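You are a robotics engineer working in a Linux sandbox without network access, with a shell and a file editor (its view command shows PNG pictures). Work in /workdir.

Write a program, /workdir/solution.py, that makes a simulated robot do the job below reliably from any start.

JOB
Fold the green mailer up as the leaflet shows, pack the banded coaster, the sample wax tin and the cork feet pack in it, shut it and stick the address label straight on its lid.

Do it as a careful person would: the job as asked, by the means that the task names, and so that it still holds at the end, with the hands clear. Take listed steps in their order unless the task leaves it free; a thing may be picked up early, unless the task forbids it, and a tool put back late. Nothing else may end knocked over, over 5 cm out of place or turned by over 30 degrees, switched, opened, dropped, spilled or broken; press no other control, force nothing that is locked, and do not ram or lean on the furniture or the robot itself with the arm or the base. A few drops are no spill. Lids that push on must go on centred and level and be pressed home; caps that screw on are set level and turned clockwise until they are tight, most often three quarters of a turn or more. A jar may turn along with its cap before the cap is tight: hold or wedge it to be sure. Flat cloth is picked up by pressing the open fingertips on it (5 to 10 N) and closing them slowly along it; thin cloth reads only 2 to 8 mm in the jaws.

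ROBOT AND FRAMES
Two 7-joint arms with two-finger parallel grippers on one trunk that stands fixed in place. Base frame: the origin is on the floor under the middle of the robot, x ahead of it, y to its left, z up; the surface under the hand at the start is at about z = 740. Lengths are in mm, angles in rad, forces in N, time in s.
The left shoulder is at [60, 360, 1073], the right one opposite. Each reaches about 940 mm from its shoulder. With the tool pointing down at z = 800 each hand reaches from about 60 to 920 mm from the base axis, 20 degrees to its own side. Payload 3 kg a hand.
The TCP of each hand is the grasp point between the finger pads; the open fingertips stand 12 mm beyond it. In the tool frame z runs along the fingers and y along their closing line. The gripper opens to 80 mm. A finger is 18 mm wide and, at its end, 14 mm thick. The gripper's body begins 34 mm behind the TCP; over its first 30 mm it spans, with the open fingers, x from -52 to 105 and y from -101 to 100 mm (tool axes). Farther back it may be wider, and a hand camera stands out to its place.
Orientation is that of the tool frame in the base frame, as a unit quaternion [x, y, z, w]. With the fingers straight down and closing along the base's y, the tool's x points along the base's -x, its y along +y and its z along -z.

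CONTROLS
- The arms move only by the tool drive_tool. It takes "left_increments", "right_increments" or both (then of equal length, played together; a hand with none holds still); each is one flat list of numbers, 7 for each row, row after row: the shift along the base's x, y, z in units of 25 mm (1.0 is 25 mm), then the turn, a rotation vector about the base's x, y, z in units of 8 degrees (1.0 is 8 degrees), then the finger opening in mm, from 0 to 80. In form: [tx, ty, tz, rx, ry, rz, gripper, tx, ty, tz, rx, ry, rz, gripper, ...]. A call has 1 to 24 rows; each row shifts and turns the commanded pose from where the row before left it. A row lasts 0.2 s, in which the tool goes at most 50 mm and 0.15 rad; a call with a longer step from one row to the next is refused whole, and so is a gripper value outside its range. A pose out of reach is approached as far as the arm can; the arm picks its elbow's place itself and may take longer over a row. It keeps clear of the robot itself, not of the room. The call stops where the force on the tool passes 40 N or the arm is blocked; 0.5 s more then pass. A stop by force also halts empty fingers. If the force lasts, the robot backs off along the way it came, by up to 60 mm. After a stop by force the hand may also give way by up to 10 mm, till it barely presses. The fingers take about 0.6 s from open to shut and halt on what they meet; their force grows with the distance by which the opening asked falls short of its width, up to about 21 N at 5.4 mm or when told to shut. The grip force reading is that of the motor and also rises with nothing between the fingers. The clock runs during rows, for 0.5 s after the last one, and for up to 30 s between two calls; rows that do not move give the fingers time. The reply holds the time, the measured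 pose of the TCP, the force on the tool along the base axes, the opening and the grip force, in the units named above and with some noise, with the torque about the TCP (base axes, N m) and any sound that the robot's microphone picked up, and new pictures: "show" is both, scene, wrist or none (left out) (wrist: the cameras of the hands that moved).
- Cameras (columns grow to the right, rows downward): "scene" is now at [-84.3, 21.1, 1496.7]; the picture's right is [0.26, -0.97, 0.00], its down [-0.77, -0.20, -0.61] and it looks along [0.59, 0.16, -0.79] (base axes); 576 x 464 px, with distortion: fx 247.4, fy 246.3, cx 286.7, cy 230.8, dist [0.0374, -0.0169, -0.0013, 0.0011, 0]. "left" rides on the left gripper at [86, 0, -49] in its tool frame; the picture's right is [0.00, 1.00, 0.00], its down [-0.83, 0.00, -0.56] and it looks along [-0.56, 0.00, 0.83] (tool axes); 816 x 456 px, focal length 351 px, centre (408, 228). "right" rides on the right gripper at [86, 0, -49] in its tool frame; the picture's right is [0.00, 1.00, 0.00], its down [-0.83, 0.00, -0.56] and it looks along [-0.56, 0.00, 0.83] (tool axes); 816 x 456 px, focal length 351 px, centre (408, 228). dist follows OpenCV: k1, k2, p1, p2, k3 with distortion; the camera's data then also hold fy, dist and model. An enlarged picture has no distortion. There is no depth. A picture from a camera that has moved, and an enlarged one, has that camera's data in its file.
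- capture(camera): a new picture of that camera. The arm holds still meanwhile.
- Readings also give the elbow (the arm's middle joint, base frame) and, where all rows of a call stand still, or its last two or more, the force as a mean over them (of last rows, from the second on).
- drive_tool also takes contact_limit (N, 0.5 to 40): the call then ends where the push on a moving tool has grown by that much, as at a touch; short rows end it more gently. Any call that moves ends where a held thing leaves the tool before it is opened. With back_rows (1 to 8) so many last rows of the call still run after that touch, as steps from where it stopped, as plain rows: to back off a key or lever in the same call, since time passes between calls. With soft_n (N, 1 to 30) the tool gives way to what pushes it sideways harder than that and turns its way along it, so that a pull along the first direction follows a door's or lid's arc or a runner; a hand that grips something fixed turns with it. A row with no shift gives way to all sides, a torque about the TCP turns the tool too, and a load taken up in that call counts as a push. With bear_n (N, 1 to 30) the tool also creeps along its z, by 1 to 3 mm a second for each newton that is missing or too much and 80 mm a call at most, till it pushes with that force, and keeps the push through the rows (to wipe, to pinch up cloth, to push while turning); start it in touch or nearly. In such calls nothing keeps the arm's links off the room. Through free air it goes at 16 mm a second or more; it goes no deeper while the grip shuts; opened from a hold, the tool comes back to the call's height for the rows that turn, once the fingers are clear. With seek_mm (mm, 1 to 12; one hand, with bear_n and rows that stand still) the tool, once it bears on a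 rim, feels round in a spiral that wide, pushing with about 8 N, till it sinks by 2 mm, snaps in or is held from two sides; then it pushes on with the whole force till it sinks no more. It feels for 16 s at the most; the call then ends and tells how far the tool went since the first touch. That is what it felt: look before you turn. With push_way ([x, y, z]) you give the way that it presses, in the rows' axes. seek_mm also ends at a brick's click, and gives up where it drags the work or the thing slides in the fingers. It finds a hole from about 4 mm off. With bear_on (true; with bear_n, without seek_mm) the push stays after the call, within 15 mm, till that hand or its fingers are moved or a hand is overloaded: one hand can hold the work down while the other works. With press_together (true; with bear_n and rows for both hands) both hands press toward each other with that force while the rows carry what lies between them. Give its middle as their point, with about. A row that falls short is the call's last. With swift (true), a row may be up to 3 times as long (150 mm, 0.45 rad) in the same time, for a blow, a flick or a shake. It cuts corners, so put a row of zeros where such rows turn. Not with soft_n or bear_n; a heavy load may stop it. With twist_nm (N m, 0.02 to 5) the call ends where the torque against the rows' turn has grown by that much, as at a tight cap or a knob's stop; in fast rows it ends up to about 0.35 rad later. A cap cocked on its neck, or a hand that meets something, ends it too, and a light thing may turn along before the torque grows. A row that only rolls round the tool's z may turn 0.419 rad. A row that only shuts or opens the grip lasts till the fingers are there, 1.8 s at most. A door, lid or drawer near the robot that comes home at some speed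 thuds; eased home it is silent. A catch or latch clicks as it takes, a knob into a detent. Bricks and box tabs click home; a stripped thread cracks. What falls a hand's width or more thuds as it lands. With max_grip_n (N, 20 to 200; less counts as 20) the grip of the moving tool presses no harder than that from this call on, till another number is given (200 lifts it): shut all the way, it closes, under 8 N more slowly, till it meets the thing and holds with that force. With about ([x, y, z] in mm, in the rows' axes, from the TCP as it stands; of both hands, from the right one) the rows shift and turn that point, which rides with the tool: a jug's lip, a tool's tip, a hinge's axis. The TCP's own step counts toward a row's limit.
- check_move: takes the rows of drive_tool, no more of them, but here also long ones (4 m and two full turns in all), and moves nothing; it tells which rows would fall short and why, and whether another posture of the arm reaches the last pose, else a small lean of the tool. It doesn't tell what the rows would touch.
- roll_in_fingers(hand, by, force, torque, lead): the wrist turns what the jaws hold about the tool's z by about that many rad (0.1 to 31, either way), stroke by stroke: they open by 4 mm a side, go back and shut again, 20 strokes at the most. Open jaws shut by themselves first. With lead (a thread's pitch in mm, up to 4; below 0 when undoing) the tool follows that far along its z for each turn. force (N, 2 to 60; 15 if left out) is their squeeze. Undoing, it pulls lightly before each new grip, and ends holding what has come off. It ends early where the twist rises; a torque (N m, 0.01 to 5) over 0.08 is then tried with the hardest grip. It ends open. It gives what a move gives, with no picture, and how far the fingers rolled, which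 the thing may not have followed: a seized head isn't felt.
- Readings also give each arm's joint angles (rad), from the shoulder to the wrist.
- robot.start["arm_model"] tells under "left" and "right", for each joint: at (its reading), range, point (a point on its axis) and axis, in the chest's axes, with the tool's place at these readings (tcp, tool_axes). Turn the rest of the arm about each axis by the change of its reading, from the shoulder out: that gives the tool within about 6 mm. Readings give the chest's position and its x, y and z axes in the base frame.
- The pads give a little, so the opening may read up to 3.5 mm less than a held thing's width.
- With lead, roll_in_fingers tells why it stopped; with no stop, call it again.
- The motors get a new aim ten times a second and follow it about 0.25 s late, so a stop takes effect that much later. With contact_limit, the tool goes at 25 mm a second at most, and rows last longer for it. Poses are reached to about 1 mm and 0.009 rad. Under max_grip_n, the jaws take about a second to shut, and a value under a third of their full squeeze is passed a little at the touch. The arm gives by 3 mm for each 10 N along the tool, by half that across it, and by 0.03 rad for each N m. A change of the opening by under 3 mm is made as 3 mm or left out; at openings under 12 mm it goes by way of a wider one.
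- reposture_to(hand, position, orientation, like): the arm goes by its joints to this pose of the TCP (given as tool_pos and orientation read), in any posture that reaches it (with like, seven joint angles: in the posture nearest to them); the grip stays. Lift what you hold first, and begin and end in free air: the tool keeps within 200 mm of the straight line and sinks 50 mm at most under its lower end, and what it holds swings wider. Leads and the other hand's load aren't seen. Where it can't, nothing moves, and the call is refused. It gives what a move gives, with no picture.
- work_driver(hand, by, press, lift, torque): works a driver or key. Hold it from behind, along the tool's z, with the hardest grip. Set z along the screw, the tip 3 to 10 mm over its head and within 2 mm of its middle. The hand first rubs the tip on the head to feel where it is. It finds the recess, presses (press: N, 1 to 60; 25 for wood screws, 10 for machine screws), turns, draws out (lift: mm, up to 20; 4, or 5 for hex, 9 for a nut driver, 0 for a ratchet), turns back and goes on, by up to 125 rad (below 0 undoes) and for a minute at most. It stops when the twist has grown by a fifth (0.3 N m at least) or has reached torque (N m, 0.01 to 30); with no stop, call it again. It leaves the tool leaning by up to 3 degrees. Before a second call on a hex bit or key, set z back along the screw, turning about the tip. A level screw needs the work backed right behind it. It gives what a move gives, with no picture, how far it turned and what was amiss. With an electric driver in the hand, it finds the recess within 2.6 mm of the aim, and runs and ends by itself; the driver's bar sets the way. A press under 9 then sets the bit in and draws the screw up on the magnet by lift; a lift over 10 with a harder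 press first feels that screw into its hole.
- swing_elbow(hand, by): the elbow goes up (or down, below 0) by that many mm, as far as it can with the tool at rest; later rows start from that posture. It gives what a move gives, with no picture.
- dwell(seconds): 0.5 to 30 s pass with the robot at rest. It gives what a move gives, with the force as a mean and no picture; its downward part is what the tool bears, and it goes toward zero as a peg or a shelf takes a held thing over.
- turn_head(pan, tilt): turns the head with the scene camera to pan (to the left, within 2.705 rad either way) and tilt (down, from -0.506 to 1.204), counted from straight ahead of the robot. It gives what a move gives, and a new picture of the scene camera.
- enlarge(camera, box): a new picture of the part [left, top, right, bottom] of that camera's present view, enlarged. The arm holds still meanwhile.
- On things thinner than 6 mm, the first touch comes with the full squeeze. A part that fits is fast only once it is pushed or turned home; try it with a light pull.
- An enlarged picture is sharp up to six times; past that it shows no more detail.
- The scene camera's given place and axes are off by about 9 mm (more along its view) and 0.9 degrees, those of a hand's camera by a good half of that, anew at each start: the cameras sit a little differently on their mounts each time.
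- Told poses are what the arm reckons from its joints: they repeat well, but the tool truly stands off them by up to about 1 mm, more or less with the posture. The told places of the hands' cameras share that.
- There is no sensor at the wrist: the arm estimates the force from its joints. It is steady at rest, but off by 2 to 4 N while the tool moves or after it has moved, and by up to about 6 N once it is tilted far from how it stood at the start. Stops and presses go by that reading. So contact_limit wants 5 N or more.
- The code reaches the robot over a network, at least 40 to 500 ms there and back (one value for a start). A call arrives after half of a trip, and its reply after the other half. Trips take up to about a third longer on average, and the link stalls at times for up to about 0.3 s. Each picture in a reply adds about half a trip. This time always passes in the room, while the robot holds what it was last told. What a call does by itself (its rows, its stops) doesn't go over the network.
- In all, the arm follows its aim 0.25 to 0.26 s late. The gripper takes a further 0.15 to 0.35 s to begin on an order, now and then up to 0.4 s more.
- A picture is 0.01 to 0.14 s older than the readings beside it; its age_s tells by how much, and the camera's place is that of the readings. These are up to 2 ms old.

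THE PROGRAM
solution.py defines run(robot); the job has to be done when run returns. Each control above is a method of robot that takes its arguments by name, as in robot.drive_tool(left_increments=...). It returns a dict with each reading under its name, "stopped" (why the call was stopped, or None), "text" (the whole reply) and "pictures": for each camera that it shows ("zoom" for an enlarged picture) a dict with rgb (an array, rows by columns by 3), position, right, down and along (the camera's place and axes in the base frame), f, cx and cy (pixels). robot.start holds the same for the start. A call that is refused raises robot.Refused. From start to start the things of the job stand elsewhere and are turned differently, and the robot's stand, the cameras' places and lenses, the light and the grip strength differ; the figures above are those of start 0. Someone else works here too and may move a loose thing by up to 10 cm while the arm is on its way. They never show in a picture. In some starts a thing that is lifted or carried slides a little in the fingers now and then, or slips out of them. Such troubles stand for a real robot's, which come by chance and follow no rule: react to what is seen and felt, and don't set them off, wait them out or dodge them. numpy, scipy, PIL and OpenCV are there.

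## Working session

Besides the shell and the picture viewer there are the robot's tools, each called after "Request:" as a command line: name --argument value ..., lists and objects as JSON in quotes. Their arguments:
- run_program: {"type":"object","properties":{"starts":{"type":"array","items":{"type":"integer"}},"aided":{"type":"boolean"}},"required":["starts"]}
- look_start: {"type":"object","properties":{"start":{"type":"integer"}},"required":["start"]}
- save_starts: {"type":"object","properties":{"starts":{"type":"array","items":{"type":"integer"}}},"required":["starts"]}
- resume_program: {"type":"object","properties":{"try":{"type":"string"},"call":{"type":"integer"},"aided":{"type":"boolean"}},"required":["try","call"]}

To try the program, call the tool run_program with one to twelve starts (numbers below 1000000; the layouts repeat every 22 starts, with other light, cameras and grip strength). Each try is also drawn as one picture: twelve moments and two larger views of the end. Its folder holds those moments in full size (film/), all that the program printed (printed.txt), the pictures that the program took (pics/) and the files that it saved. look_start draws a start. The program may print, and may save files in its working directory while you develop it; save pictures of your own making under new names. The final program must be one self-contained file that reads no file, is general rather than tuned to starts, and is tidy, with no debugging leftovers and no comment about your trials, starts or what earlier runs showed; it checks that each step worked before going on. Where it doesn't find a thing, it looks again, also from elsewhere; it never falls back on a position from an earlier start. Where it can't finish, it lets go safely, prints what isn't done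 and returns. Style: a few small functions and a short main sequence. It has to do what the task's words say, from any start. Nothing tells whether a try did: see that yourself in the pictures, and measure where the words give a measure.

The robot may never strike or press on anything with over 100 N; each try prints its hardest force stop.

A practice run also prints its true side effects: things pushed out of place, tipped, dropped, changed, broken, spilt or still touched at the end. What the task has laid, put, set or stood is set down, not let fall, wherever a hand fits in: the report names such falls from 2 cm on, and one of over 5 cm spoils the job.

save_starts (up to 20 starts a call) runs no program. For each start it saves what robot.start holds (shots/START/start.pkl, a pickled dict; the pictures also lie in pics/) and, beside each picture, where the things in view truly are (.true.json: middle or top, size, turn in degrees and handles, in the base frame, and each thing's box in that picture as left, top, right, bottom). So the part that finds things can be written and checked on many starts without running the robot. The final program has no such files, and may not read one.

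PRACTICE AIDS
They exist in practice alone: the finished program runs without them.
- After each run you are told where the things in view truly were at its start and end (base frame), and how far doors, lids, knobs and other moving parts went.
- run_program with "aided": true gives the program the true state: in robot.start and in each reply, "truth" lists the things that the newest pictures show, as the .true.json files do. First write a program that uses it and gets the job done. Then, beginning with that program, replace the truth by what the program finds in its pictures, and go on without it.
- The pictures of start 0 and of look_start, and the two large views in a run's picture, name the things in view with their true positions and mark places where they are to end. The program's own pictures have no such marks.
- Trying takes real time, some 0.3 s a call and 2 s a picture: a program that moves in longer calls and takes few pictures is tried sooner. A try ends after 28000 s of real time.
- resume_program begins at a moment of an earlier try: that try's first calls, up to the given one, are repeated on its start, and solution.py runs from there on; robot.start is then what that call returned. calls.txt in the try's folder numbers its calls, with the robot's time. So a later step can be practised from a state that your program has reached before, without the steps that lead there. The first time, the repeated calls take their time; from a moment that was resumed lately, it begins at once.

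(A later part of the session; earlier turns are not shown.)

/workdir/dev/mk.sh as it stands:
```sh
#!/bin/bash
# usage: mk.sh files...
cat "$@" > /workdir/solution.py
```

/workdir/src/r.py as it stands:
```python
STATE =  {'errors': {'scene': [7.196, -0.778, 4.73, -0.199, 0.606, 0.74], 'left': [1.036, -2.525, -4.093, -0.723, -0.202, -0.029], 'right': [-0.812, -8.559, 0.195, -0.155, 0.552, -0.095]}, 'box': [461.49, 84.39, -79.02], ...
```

```bash
cd /workdir; ls; ls -d */160_* 2>/dev/null | head -20; cat res.sh; cat f.sh; cat mk.sh; wc -l src/*.py solution.py
```

```text
__pycache__
dev
f.sh
log.sh
mk.sh
mock.sh
pics
res.sh
runs
shots
solution.py
src
src_bak1
src_bak10
src_bak2
src_bak3
src_bak4
src_bak5
src_bak6
src_bak7
src_bak8
src_bak9
start0
runs/160_start298
runs/160_start299
runs/160_start300
runs/160_start301
runs/160_start302
runs/160_start303
runs/160_start304
runs/160_start305
runs/160_start306
runs/160_start307
runs/160_start308
runs/160_start309
#!/bin/bash
# res.sh RUNDIR-prefix STEP [extra]: dev build that resumes at that step; prints the call
d=$(ls -d /workdir/runs/$1* | head -1); l=$(grep "^STEP $2 " $d/log.txt | tail -1)
echo "RESUME = ($2, $(echo "$l" | cut -f2))" > /workdir/src/r.py; shift; shift; /workdir/mk.sh w.py r.py "$@"
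n=$(grep '^END' $d/log.txt | sed -E 's/.*calls=//'); c=$(echo "$l" | cut -d' ' -f4); t=$(tail -1 $d/calls.txt | cut -d' ' -f1)
echo $(basename $d) call $((c + t - n))
#!/bin/bash
# f.sh RUN_start pattern from to
grep -E "$2" /workdir/runs/$1/log.txt | cut -f1 | sed -E 's/close_side/cs/; s/ \| +\| \[\] None None\?//; s/\(the readings are from after the stop\); the commanded pose is now the measured one//; s/; the commanded pose is now the measured one//; s/the force on the tool passed its limit/FORCE/; s/a move was stopped: stopped//' | awk -v a=${3:-0} -v b=${4:-9999} '{n=$1; gsub(/[^0-9]/,"",n); if ($1=="SNAG") n=$2; if ($1=="STEP") n=$4; if (n=="") n=m; m=n; if (n+0>=a && n+0<=b) print}' | cut -c1-${5:-160}
#!/bin/bash
# usage: mk.sh [extra files]  (dev build);  mk.sh final
cd /workdir/src
if [ "$1" = final ]; then cat a_base.py b_model.py b_eyes.py c_steps.py > /workdir/solution.py; else cat a_base.py b_model.py b_eyes.py c_steps.py hook.py "$@" > /workdir/solution.py; fi
python3 -m py_compile /workdir/solution.py
   347 src/a_base.py
   206 src/b_eyes.py
   317 src/b_model.py
   833 src/c_steps.py
    21 src/full.py
   144 src/hook.py
    62 src/mock_eyes.py
     1 src/r.py
    20 src/t.py
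    15 src/truth_eyes.py
     2 src/w.py
  1703 solution.py
  3671 total
```

```bash
cd /workdir; cat solution.py | sed -n 1,560p
```

```text
"""Fold the green mailer, pack it, shut it and stick the label on.

Lengths are in mm and angles in degrees. The mailer's frame has its origin under the middle of
the base, u to the robot's right, v toward the lid and z up. Most steps are written for the
right hand and are mirrored in u for the left one. A pose is (TCP, tool axes, finger opening).
"""
import re
from collections import namedtuple
from contextlib import suppress
from functools import lru_cache
from itertools import product

import cv2
import numpy as np
from scipy.spatial.transform import Rotation

LEFT, RIGHT = -1, 1
HAND = {LEFT: 'left', RIGHT: 'right'}
TABLE = 740.0
CLEAR = 1080.0
UP, DOWN, OUT, FRONT = (0, 0, 1), (0, 0, -1), (1, 0, 0), (0, -1, 0)
STILL = [(None, None, None)]


class Snag(Exception):
    """A step did not go as it should."""


# ---------------------------------------------------------------- geometry

def vec(*parts):
    return np.array(parts, float)


def unit(v):
    return np.asarray(v, float) / np.linalg.norm(v)


def sin(angle):
    return np.sin(np.radians(angle))


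def cos(angle):
    return np.cos(np.radians(angle))


def rot(axis, angle):
    return Rotation.from_rotvec(unit(axis) * np.radians(angle)).as_matrix()


def axes(z, x):
    """Tool axes with the fingers along z and the camera on the side of x."""
    z = unit(z)
    x = unit(x - z * np.dot(x, z))
    return np.column_stack([x, np.cross(z, x), z])


def along(dip):
    """The direction toward the lid that dips by this angle."""
    return vec(0, cos(dip), -sin(dip))


def lean(angle):
    """The direction of a tool that leans outward from the vertical."""
    return vec(-sin(angle), 0, -cos(angle))


def fingers(opening):
    return None, None, opening


def raised(pose, height, opening=None):
    return pose[0] + vec(0, 0, height), pose[1], pose[2] if opening is None else opening


def between(start, end, step, turn):
    """Poses after start up to end, at most a step and a turn (rad) apart."""
    shift = end[0] - start[0]
    spin = Rotation.from_matrix(end[1] @ start[1].T).as_rotvec()
    count = max(1, int(np.ceil(max(np.linalg.norm(shift) / step, np.linalg.norm(spin) / turn))))
    return [(start[0] + shift * k / count, Rotation.from_rotvec(spin * k / count).as_matrix() @ start[1])
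            for k in range(1, count + 1)]


class Frame:
    """The frame of a thing, as seen by the hand of one side."""

    def __init__(self, origin, turn, side=RIGHT):
        self.origin, self.turn, self.side = origin, turn, side
        self.axes = turn @ np.diag([side, 1, 1])
        self.yaw = np.degrees(np.arctan2(turn[1, 0], turn[0, 0]))

    @staticmethod
    def flat(x, y, yaw):
        return Frame(vec(x, y, TABLE), rot(UP, yaw))

    def moved(self, shift, turn=0):
        return Frame(self.at(shift), self.turn @ rot(UP, turn), self.side)

    def on(self, side):
        return Frame(self.origin, self.turn, side)

    def tipped(self, angle, pivot):
        """With this side raised, turned about the line u = pivot on the table."""
        spin, point = rot(-self.side * self.turn[:, 1], angle), self.at((pivot, 0, 0))
        return Frame(point + spin @ (self.origin - point), spin @ self.turn, self.side)

    def at(self, point):
        return self.origin + np.asarray(point, float) @ self.axes.T

    def local(self, point):
        return (point - self.origin) @ self.axes

    def pose(self, point, z, x, opening=None):
        return self.at(point), axes(self.axes @ z, self.axes @ x), opening

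    def tip(self, point, z, x, opening=None):
        """The pose that puts the middle between the fingertips at the point."""
        return self.pose(point - 12 * unit(z), z, x, opening)


# ---------------------------------------------------------------- the robot

class Arm:
    """Kinematics of one arm, to choose the posture in which a step begins."""

    def __init__(self, start, side):
        model, chest = start['arm_model'][HAND[side]], vec(*start['chest position'])
        turn = np.array(start['chest axes']).T
        self.side, self.zero = side, vec(*model['at'])
        self.points = np.array(model['point']) @ turn.T + chest
        self.axes = np.array([unit(turn @ axis) for axis in model['axis']])
        self.low, self.high = (np.array(model['range']) + (0.08, -0.08)).T
        self.tcp = turn @ model['tcp'] + chest
        self.tool = Rotation.from_matrix(turn @ np.array(model['tool_axes']).T).as_matrix()

    def forward(self, joints):
        turn, shift, points, directions = np.eye(3), np.zeros(3), [], []
        spins = Rotation.from_rotvec(self.axes * (joints - self.zero)[:, None]).as_matrix()
        for point, axis, spin in zip(self.points, self.axes, spins):
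            points.append(turn @ point + shift)
            directions.append(turn @ axis)
            shift, turn = shift + turn @ (point - spin @ point), turn @ spin
        return np.array(points), np.array(directions), turn @ self.tcp + shift, turn @ self.tool

    @staticmethod
    def rates(points, directions, tcp):
        return np.vstack([np.cross(directions, tcp - points).T / 300, directions.T])

    def swivel(self, points):
        """How far the elbow is swung outward, and the axis of that swing."""
        axis, elbow = unit(points[5] - points[1]), points[3] - points[1]
        out = unit(np.cross(axis, UP))
        return np.degrees(np.arctan2(self.side * elbow @ out, elbow @ np.cross(out, axis))), axis

    def solve(self, pose, joints, swivel=None, rounds=60):
        """Joints near the given ones for the pose, and by how much they miss it."""
        for _ in range(rounds):
            points, directions, tcp, tool = self.forward(joints)
            error = np.r_[(pose[0] - tcp) / 300, Rotation.from_matrix(pose[1] @ tool.T).as_rotvec()]
            rates = self.rates(points, directions, tcp)
            if swivel is not None:
                now, axis = self.swivel(points)
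                error = np.r_[error, 0.1 * np.radians(swivel - now)]
                rates = np.vstack([rates, 0.1 * self.side * np.r_[directions[:3] @ axis, 0, 0, 0, 0]])
            step = rates.T @ np.linalg.solve(rates @ rates.T + 1e-4 * np.eye(len(error)), error)
            joints = np.clip(joints + step / max(1, abs(step).max() / 0.3), self.low, self.high)
            if abs(step).max() < 1e-3:
                break
        return joints, 300 * np.linalg.norm(error)

    def strain(self, joints, poses):
        """How near the arm comes to its limits, the table and the other shoulder on its way through the poses."""
        worst = 0
        for pose in poses[:1] + [p for a, b in zip(poses, poses[1:]) for p in between(a, b, 60, 0.3)]:
            joints, miss = self.solve(pose, joints, rounds=8)
            margin = min((joints - self.low).min(), (self.high - joints).min())
            points, directions, tcp, _ = self.forward(joints)
            swing = abs(self.swivel(points)[0] - 56)
            ease = np.linalg.svd(self.rates(points, directions, tcp), compute_uv=False)[-1]
            cramp = max(0, 305 - np.linalg.norm(points[5] - points[1]))
            sag = max(0, TABLE + 135 - (points[5] - 100 * directions[5])[2])  # of the bulge beside the wrist
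            jam = max(0, 230 - np.linalg.norm(points[5:] - points[1] * (1, -1, 1), axis=1).min())
            worst = max(worst, miss + 80 * max(0, 0.17 - margin) + 40 * max(0, 0.27 - ease) + 0.15 * cramp
                        + 0.05 * swing + 0.2 * max(0, swing - 28) + 0.6 * (sag + jam))
        return worst

    def postures(self, poses, now):
        """(cost, joints) for the first pose, best first."""
        found = []
        for roll in (-2.4, 0.6):
            joints = vec(-0.9, 0.9, 1.7, 2.2, -0.95, 1.3, roll)
            for swivel in (50, 35, 20, 65, 80, 95):
                joints, miss = self.solve(poses[0], joints, swivel)
                twin = joints * (1, -1, 1, 1, 1, 1, 1) - np.pi * np.sign(joints) * (1, 0, 1, 0, 0, 0, 0)
                for option in (joints, twin):
                    if miss < 3 and (self.low <= option).all() and (option <= self.high).all() \
                            and (option[1] > 0 or now[1] < -0.3):
                        found.append((self.strain(option, poses) + abs(option - now)[:3].max(), option))
        return sorted(found, key=lambda item: item[0])


class Rig:
    """The two arms, driven through poses in the base frame."""

    def __init__(self, robot):
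        self.robot, self.state = robot, robot.start
        self.arms = {side: Arm(robot.start, side) for side in HAND}
        self.aim = {side: self.pose(side) for side in HAND}
        self.opening = {side: min(80.0, self.width(side)) for side in HAND}
        self.holding = {side: False for side in HAND}
        self.clicks, self.source, self.begun = 0, None, set()

    def pose(self, side):
        return (vec(*self.state[HAND[side] + '_tool_pos']),
                Rotation.from_quat(self.state[HAND[side] + '_orientation']).as_matrix())

    def width(self, side):
        return self.state[HAND[side] + '_grip_width']

    def force(self, side):
        return np.linalg.norm(self.state[HAND[side] + '_contact_force'])

    def joints(self, side):
        return vec(*self.state[HAND[side] + '_joint angles'])

    def postures(self, side, poses):
        return self.arms[side].postures(poses, self.joints(side))

    def cost(self, side, poses):
        found = self.postures(side, poses)
        return found[0][0] if found else np.inf

    def plan(self, side, way, step, turn):
        """The way cut into poses that are one row apart."""
        poses = [(*self.aim[side], self.opening[side])]
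        for pose in way:
            goal = [old if new is None else new for old, new in zip(poses[-1], pose)]
            poses += [(*part, goal[2]) for part in between(poses[-1], goal, step, turn)]
        return poses[1:]

    def rows(self, side, poses):
        rows = []
        for position, tool, opening in poses:
            spin = Rotation.from_matrix(tool @ self.aim[side][1].T).as_rotvec(degrees=True)
            rows += [*(position - self.aim[side][0]) / 25, *spin / 8, opening]
            self.aim[side], self.opening[side] = (position, tool), opening
            self.holding[side] &= opening == 0
            if side == LEFT and opening:
                self.source = None
        return [float(number) for number in rows]

    def drive(self, rows, jolts=0, **options):
        """One call; the rest of its rows still run after so many stops by force."""
        self.state = self.robot.drive_tool(**rows, **options)
        self.clicks += str(self.state.get('heard')).count('click')
        jolt = re.search(r'row (\d+) .* the force on the tool', self.state['stopped'] or '')
        if jolt and jolts:
            self.drive({name: part[7 * (int(jolt[1]) - 1):] for name, part in rows.items()}, jolts - 1, **options)

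    def together(self, ways, step=45, turn=0.14, **options):
        """Drive each hand through its poses; None in a pose leaves that part as it is."""
        plans = {side: self.plan(side, way, step, turn) for side, way in ways.items()}
        count = max(map(len, plans.values()))
        plans = {side: poses + poses[-1:] * (count - len(poses)) for side, poses in plans.items()}
        for first in range(0, count, 24):
            self.drive({HAND[side] + '_increments': self.rows(side, poses[first:first + 24])
                        for side, poses in plans.items()}, **options)
            if self.state['stopped']:
                self.aim.update({side: self.pose(side) for side in plans})
                freed = re.search(r'row (\d+) \((\w+) hand\): the held thing left', self.state['stopped'])
                if not freed or self.holding[LEFT if freed[2] == 'left' else RIGHT]:
                    raise Snag('a move was stopped: %s' % self.state['stopped'])
                rest = {side: poses[first + int(freed[1]) - 1:] for side, poses in plans.items()}
                return self.together(rest, step, turn, **options)
        for side in plans:
            miss = np.linalg.norm(self.pose(side)[0] - self.aim[side][0])
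            if miss > 16 or (miss > 3 and self.force(side) < 6):
                self.aim[side] = self.pose(side)

    def go(self, side, way, step=45, **options):
        self.together({side: way}, step, **options)

    def press(self, side, force, way=STILL * 8, step=45, **options):
        """Drive on while the hand bears down with this force."""
        self.go(side, way, step, jolts=2, bear_n=force, push_way=list(DOWN), **options)

    def feel(self, side, way):
        """Drive slowly, and only until the hand touches something."""
        with suppress(Snag):
            self.go(side, way, 5, contact_limit=8)

    def wait(self, seconds):
        self.state = self.robot.dwell(seconds=seconds)

    def above(self, side, pose, height):
        """The pose brought up to this height, and nearer to the shoulder if that is out of reach."""
        position = vec(*pose[0][:2], max(height, pose[0][2]))
        wrist = position - 210 * pose[1][:, 2] - self.arms[side].points[1]
        excess = max(0, np.linalg.norm(wrist) - 765)
        return position - 1.1 * excess * unit(wrist * (1, 1, 0)), pose[1], None

    def rise(self, side, height=CLEAR):
        if self.pose(side)[0][2] < height - 5:
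            self.aim[side] = self.pose(side)
            self.go(side, [self.above(side, self.aim[side], height)])

    def reposture(self, side, poses):
        """Go by the joints to the first pose, in the posture that best suits the rest."""
        position, tool = poses[0][:2]
        for _, joints in self.postures(side, poses)[:5]:
            try:
                self.state = self.robot.reposture_to(
                    hand=HAND[side], position=position.tolist(), like=joints.tolist(),
                    orientation=Rotation.from_matrix(tool).as_quat().tolist())
            except self.robot.Refused:
                continue
            self.aim[side] = self.pose(side) if self.state['stopped'] else (position, tool)
            if self.state['stopped']:
                raise Snag('a move was stopped: %s' % self.state['stopped'])
            return True
        return False

    def fly(self, side, poses):
        """The same; where the robot finds no way, roll the wrist and go straight there first."""
        if self.reposture(side, poses):
            return
        if not self.postures(side, poses):
            raise Snag('the %s arm cannot reach its place' % HAND[side])
        arm, joints = self.arms[side], self.joints(side)
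        roll = (self.postures(side, poses)[0][1] - joints) * (0, 0, 0, 0, 0, 0, 1)
        self.go(side, [(None, arm.forward(joints + share * roll)[3], None) for share in (0.5, 1)]
                + [(*poses[0][:2], None)], 30)
        self.reposture(side, poses)

    def enter(self, side, poses, height=CLEAR):
        """Come down from above to the first pose, ready for the rest."""
        self.rise(side, height)
        self.fly(side, [self.above(side, poses[0], height)] + poses)
        self.go(side, poses[:1])

    def park(self, side):
        """Out of the scene camera's view and of the other arm's way."""
        self.rise(side)
        self.fly(side, [(vec(330, -560 * side, 1120), axes(DOWN, vec(-1, -0.3 * side, 0)))])


# ---------------------------------------------------------------- shapes

# Each panel of the blank with its parent and its outline, which begins and ends on its crease.
SPINE = {
    'base': (None, [(-103.2, 63.8), (-103.2, -63.8)]),
    'front': ('base', [(-100.5, -63.8), (-100.5, -130.2), (-10.5, -130.2), (-6, -121.5)]),
    'back': (None, [(100.5, 63.8), (100.5, 131.7)]),
    'lid': ('back', [(92.3, 131.7), (92.3, 256.1)]),
    'tuck': ('lid', [(87.5, 256.1), (87.5, 298), (80, 312), (66, 317.5)])}
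EAR = [(99.8, 67.5), (157, 67.5), (159.8, 70.5), (159.8, 113), (135, 126), (99.8, 128.5)]
FLAPS = {
    'front_ear': ('front', [(u, -v) for u, v in EAR[::-1]]),
    'back_ear': ('back', EAR),
    'outer': ('base', [(103.2, -65.5), (170.2, -65.5), (170.2, 65.5), (103.2, 65.5)]),
    'top': ('outer', [(170.2, -61.5), (177.2, -61.5), (177.2, 61.5), (170.2, 61.5)]),
    'inner': ('top', [(177.2, -61.5), (242.3, -58.5), (243.2, -40), (242, 0), (243.2, 40), (242.3, 58.5),
                      (177.2, 61.5)]),
    'wing': ('lid', [(92.2, 134), (105, 137), (120, 146), (135, 163), (150, 188), (150, 229), (92.2, 250)])}


def mirrored(outline):
    return [(-u, v) for u, v in outline[::-1]]


def part(name, side):
    return name, side * (name in FLAPS)


PANELS = {(name, 0): ((parent, 0), half + mirrored(half)) for name, (parent, half) in SPINE.items()}
PANELS.update({(name, side): (part(parent, side), outline if side == RIGHT else mirrored(outline))
               for side in HAND for name, (parent, outline) in FLAPS.items()})


def mailer_faces(box, angles):
    """Both faces of each panel, counterclockwise as seen from outside the card."""
    moves, faces = {}, []
    for key, (parent, outline) in PANELS.items():
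        points = np.c_[outline, [1.45] * len(outline)]
        turn, shift = moves.get(parent, (box.turn, box.origin))
        spin = rot(points[0] - points[-1], angles.get(key, 0))
        turn, shift = moves[key] = turn @ spin, shift + turn @ (points[0] - spin @ points[0])
        points = points @ turn.T + shift
        faces += [points + 1.45 * turn[:, 2], points[::-1] - 1.45 * turn[:, 2]]
    return faces


def mailer_outline(box, angles, count):
    """So many points on each edge of the card."""
    return np.vstack([np.linspace(face, np.roll(face, 1, 0), count, False).reshape(-1, 3)
                      for face in mailer_faces(box, angles)[::2]])


def block(width, depth, half_height, lift=0):
    corners = vec((1, -1, 0), (1, 1, 0), (-1, 1, 0), (-1, -1, 0)) * (width / 2, depth / 2, 0) + (0, 0, lift)
    low, high = corners - (0, 0, half_height), corners + (0, 0, half_height)
    return [high] + [vec(low[k - 1], low[k], high[k], high[k - 1]) for k in range(4)]


def disc(radius):
    return [radius * vec(*[(cos(angle), sin(angle), 0) for angle in range(0, 360, 15)])]


# Points on the gripper's body, its camera and the wrist, in the tool's axes.
HULL = vec(*[(x, y, z) for x, z in ((-24, -35), (24, -35), (-32, -100), (32, -100)) for y in range(-100, 101, 25)],
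           (-53, 0, -47), (70, 0, -49), (110, 0, -49), (110, 0, -88), (-55, 0, -200), (55, 0, -200))

# What a thing looks like: the image that shows it, layers of (shade, faces) round a plane at a height, the half size
# and the blur of its drawing, how far it may be turned, the least match, and the least x at which it may stand.
Look = namedtuple('Look', 'image layers height size blur swing least front', defaults=(0, 0, 0))
LOOKS = {
    'coaster': Look('dark', [(1, block(60, 80, 8)), (0, block(12, 95, 12, 20)), (0.4, block(12, 95, 18, 49.5)),
                             (0, block(12, 95, 12, 79))], 8, 62, 15, 45, 0.6),
    'lying coaster': Look('plain', [(1, block(95, 95, 6))], 6, 62, 20, 45, 0.55),
    'tin': Look('gleam', [(0.6, disc(22.3)), (-0.5, disc(19.5))], 16, 30, 4.5, 0, 0.42),
    'cork': Look('red', [(1, block(36, 70, 8))], 8, 50, 20, 90, 0.55),
    'label': Look('white', [(1, block(76, 114, 0))], 75, 78, 20, 45, 0.76)}


# ---------------------------------------------------------------- room on the table

CELL = 4
GRID = np.dstack([*np.mgrid[100:1000:CELL, -700:700:CELL], np.full((225, 350), TABLE)])

# The x of the table's front and back edge, and how far each spot is from anything and from anything tall.
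Table = namedtuple('Table', 'front back room headroom')

# What a piece of work asks of the mailer's place: the margin from its middle to the table's edge, points (u, v)
# with nothing and with nothing tall on them, and how near to a side's shoulder and how far points (0, v) may be.
Needs = namedtuple('Needs', 'margin bare low reaches')
ROLLING = Needs(50, [(243, 90), (243, 115), (205, 140), (165, 170)], [(0, 0)],
                [(RIGHT, -194, 450, 900), (RIGHT, 245, 0, 770), (LEFT, 270, 0, 800), (LEFT, 0, 420, 900)])
WALLING = Needs(100, [(255, 0), (270, 65), (230, 100), (190, 135)], [(0, 0)],
                [(LEFT, 0, 520, 630), (RIGHT, 0, 520, 630)])
CREASING = Needs(85, list(product((185, 230, 278), (40, 85, 125))), [(170, 168), (260, 168), (330, 78), (410, 58)],
                 [(LEFT, 0, 460, 630), (RIGHT, 0, 520, 680)])
SHUTTING = Needs(100, [(150, 100), (120, 150)], [(175, 65)], [(LEFT, 0, 560, 650), (RIGHT, 0, 530, 630)])


def tidied(shares, holes, specks):
    """A mask of the cells, without holes and specks of these sizes."""
    mask = cv2.morphologyEx(np.uint8(shares > 0.5), cv2.MORPH_CLOSE, np.ones(holes))
    return cv2.morphologyEx(mask, cv2.MORPH_OPEN, np.ones(specks))


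def clearance(free):
    """How far each spot is from the nearest one that is not free; below zero within those."""
    return CELL * (cv2.distanceTransform(free, cv2.DIST_L2, 5) - cv2.distanceTransform(1 - free, cv2.DIST_L2, 5))


def best_place(table, box, angles, needs):
    """A place about square to the robot that meets the needs, with room for the card on the way there."""
    def spots(points, share=1):
        x, y, yaw = (start + share * (options - start)).T
        u, v = points[:, :1], points[:, 1:2]
        return np.dstack([x + u * cos(yaw) - v * sin(yaw), y + u * sin(yaw) + v * cos(yaw)])

    def lack(gap, points, share=1, room=table.room):
        return np.maximum(0, gap - View.sample(room, (spots(points, share) - GRID[0, 0, :2])[..., ::-1] / CELL).min(0))

    card = mailer_outline(Frame(np.zeros(3), np.eye(3)), angles, 4)
    card, start = card[card[:, 2] < 90], np.r_[box.origin[:2], box.yaw]
    options = np.mgrid[0:221:10, -140:141:10, -102:-65:3].reshape(3, -1).T + (table.front + needs.margin, start[1], 0)
    cost = (lack(40, card) / 22) ** 2 + (lack(15, vec(*needs.bare)) / 10) ** 2
    cost += (lack(20, vec(*needs.low), room=table.headroom) / 7) ** 2
    cost += sum((lack(12, card, share) / 2.5) ** 2 for share in (0.25, 0.5, 0.75, 1))
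    cost += ((options[:, 2] + 90) / 7) ** 2 + (np.linalg.norm((options - start)[:, :2], axis=1) / 150) ** 2
    for side, v, least, most in needs.reaches:
        reach = np.linalg.norm(spots(vec((0, v)))[0] - (60, -360 * side), axis=1)
        cost += (np.maximum(0, least - reach) / 22) ** 2 + (np.maximum(0, reach - most) / 12) ** 2
    return Frame.flat(*options[cost.argmin()])


# ---------------------------------------------------------------- pictures

WOOD = vec(156, 126, 88)


class View:
    """A picture; errors holds each camera's shift (mm) and turn (degrees) off its told place."""

    def __init__(self, picture, camera, errors):
        self.camera, self.errors, self.focus = camera, errors, picture['f']
        self.position, self.middle = vec(*picture['position']), vec(picture['cx'], picture['cy'])
        self.axes = np.column_stack([picture['right'], picture['down'], picture['along']])
        rgb = cv2.GaussianBlur(picture['rgb'].astype(np.float32), (0, 0), 0.8) + 6
        red, green, blue = rgb.transpose(2, 0, 1)
        table = (red > 1.05 * green) & (red < 1.55 * green) & (red > 1.4 * blue) & (red > 80)
        if table.mean() > 0.05:
            red, green, blue = (rgb * WOOD / np.median(rgb[table], axis=0)).transpose(2, 0, 1)
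        tint, warmth = np.log(green / red), np.log(red / blue)
        self.level = green - red
        self.gleam = np.log(blue / WOOD[2])
        self.green = (tint > 0.2) & (green > blue + 2)
        self.plain = tint < 0.1
        self.wood = (abs(tint + 0.25) < 0.17) & (warmth > 0.36)
        self.red = (tint < -0.62) & (red > 70)
        self.dark = np.interp(warmth + red / 300, (0.4, 0.9), (1, 0)) * ~self.green
        self.white = (blue > 125) & ~self.green

    def local(self, points):
        error = self.errors[self.camera]
        turn = self.axes @ Rotation.from_rotvec(error[3:], degrees=True).as_matrix()
        return (points - self.position - self.axes @ error[:3]) @ turn

    def flatten(self, local):
        return self.middle + self.focus * local[..., :2] / np.maximum(local[..., 2:], 5)

    def project(self, points):
        return self.flatten(self.local(points))

    def shows(self, face):
        corners = self.local(face)
        return corners[:, 2].min() > 15 and np.cross(corners, np.roll(corners, -1, 0)).sum(0) @ corners[0] < 0

    def silhouette(self, faces):
        mask = np.zeros(self.level.shape, np.uint8)
        for face in filter(self.shows, faces):
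            cv2.fillPoly(mask, [np.int32(self.project(face) * 8)], 1, shift=3)
        return mask

    def misfit(self, faces):
        """How far (mm2) the card reaches out of the faces, and the table into them."""
        scale, mask = self.focus / self.local(faces[0][0])[2], self.silhouette(faces)
        margin, area = np.ones((2 * int(3 * scale) + 1,) * 2), 0
        for colour, own in ((self.green, mask), (self.wood, 1 - mask)):
            patches = cv2.morphologyEx(np.uint8(colour), cv2.MORPH_OPEN, margin)
            pieces = cv2.connectedComponents(patches)[1]
            area += (np.isin(pieces, np.unique(pieces[own & patches > 0])) & (cv2.dilate(own, margin) == 0)).sum()
        return area / scale ** 2

    def differs(self, other):
        """Whether the card has moved between this picture and another of the same view."""
        swapped = np.uint8(self.green & other.wood | self.wood & other.green)
        return cv2.erode(swapped, np.ones((2, 2))).sum() > 30

    @staticmethod
    def sample(image, pixels):
        return cv2.remap(image.astype(np.float32), pixels.astype(np.float32), None, cv2.INTER_LINEAR)

    def bareness(self, place, width):
        """The share of bare table on both sides of a thing of this width."""
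        spots = np.dstack(np.meshgrid(np.outer((-1, 1), width / 2 + vec(16, 24, 32)), (-18, 0, 18), 16))
        return self.sample(self.wood, self.project(place.at(spots))).mean()

    def edges(self, faces, reach):
        """Where green meets wood near the outline of the faces.

        Gives the points of the outline as blends of the corners, and for each its pixel and normal.
        """
        corners, blends, first = np.vstack(faces), [], 0
        for face in faces:
            for k in range(len(face) * self.shows(face)):
                count = int(np.linalg.norm(face[k] - face[k - 1]) / 6)
```

```bash
cd /workdir; ls runs/160_start308 runs/160_start308/film; ls runs/160_start308/pics | wc -l; cat runs/160_start308/printed.txt; cat runs/160_start298/printed.txt; head -5 runs/160_start298/calls.txt | cut -c1-300
```

```text
runs/160_start308:
calls.txt
film
film.png
pics
printed.txt
solution.py

runs/160_start308/film:
00_0s.png
01_33s.png
02_73s.png
03_124s.png
04_184s.png
05_265s.png
06_373s.png
07_525s.png
08_689s.png
09_854s.png
10_1021s.png
11_1161s.png
246
Trouble: a move was stopped: stopped in row 6 (left hand): the force on the tool changed by as much as was asked; the commanded pose now lies on the row's line, as far along as the tool got
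Trouble: a move was stopped: stopped in row 6 (right hand): the force on the tool passed its limit at 69 N (the readings are from after the stop); the commanded pose is now the measured one
Trouble: a move was stopped: stopped in row 19 (right hand): the force on the tool passed its limit at 46 N (the readings are from after the stop); the commanded pose is now the measured one
Trouble: the right hand has missed the card
Trouble: the mailer has moved
Trouble: a move was stopped: stopped in row 8 (right hand): the force on the tool passed its limit at 53 N (the readings are from after the stop); the commanded pose is now the measured one
Trouble: the mailer does not look as it should
Not done: raise the front and the back wall; fold the left ears in; fold the right ears in; crease the right flap; roll the right wall over; roll the left wall over; pack the coaster; pack the tin; pack the cork feet; fold the left wing in; fold the right wing in; fold the tuck flap in; shut the lid; stick the label on; press the label down
1 1.1 s turn_head
2 2.1 s drive_tool
3 4.4 s reposture_to
4 5.3 s drive_tool
5 11.1 s reposture_to
```

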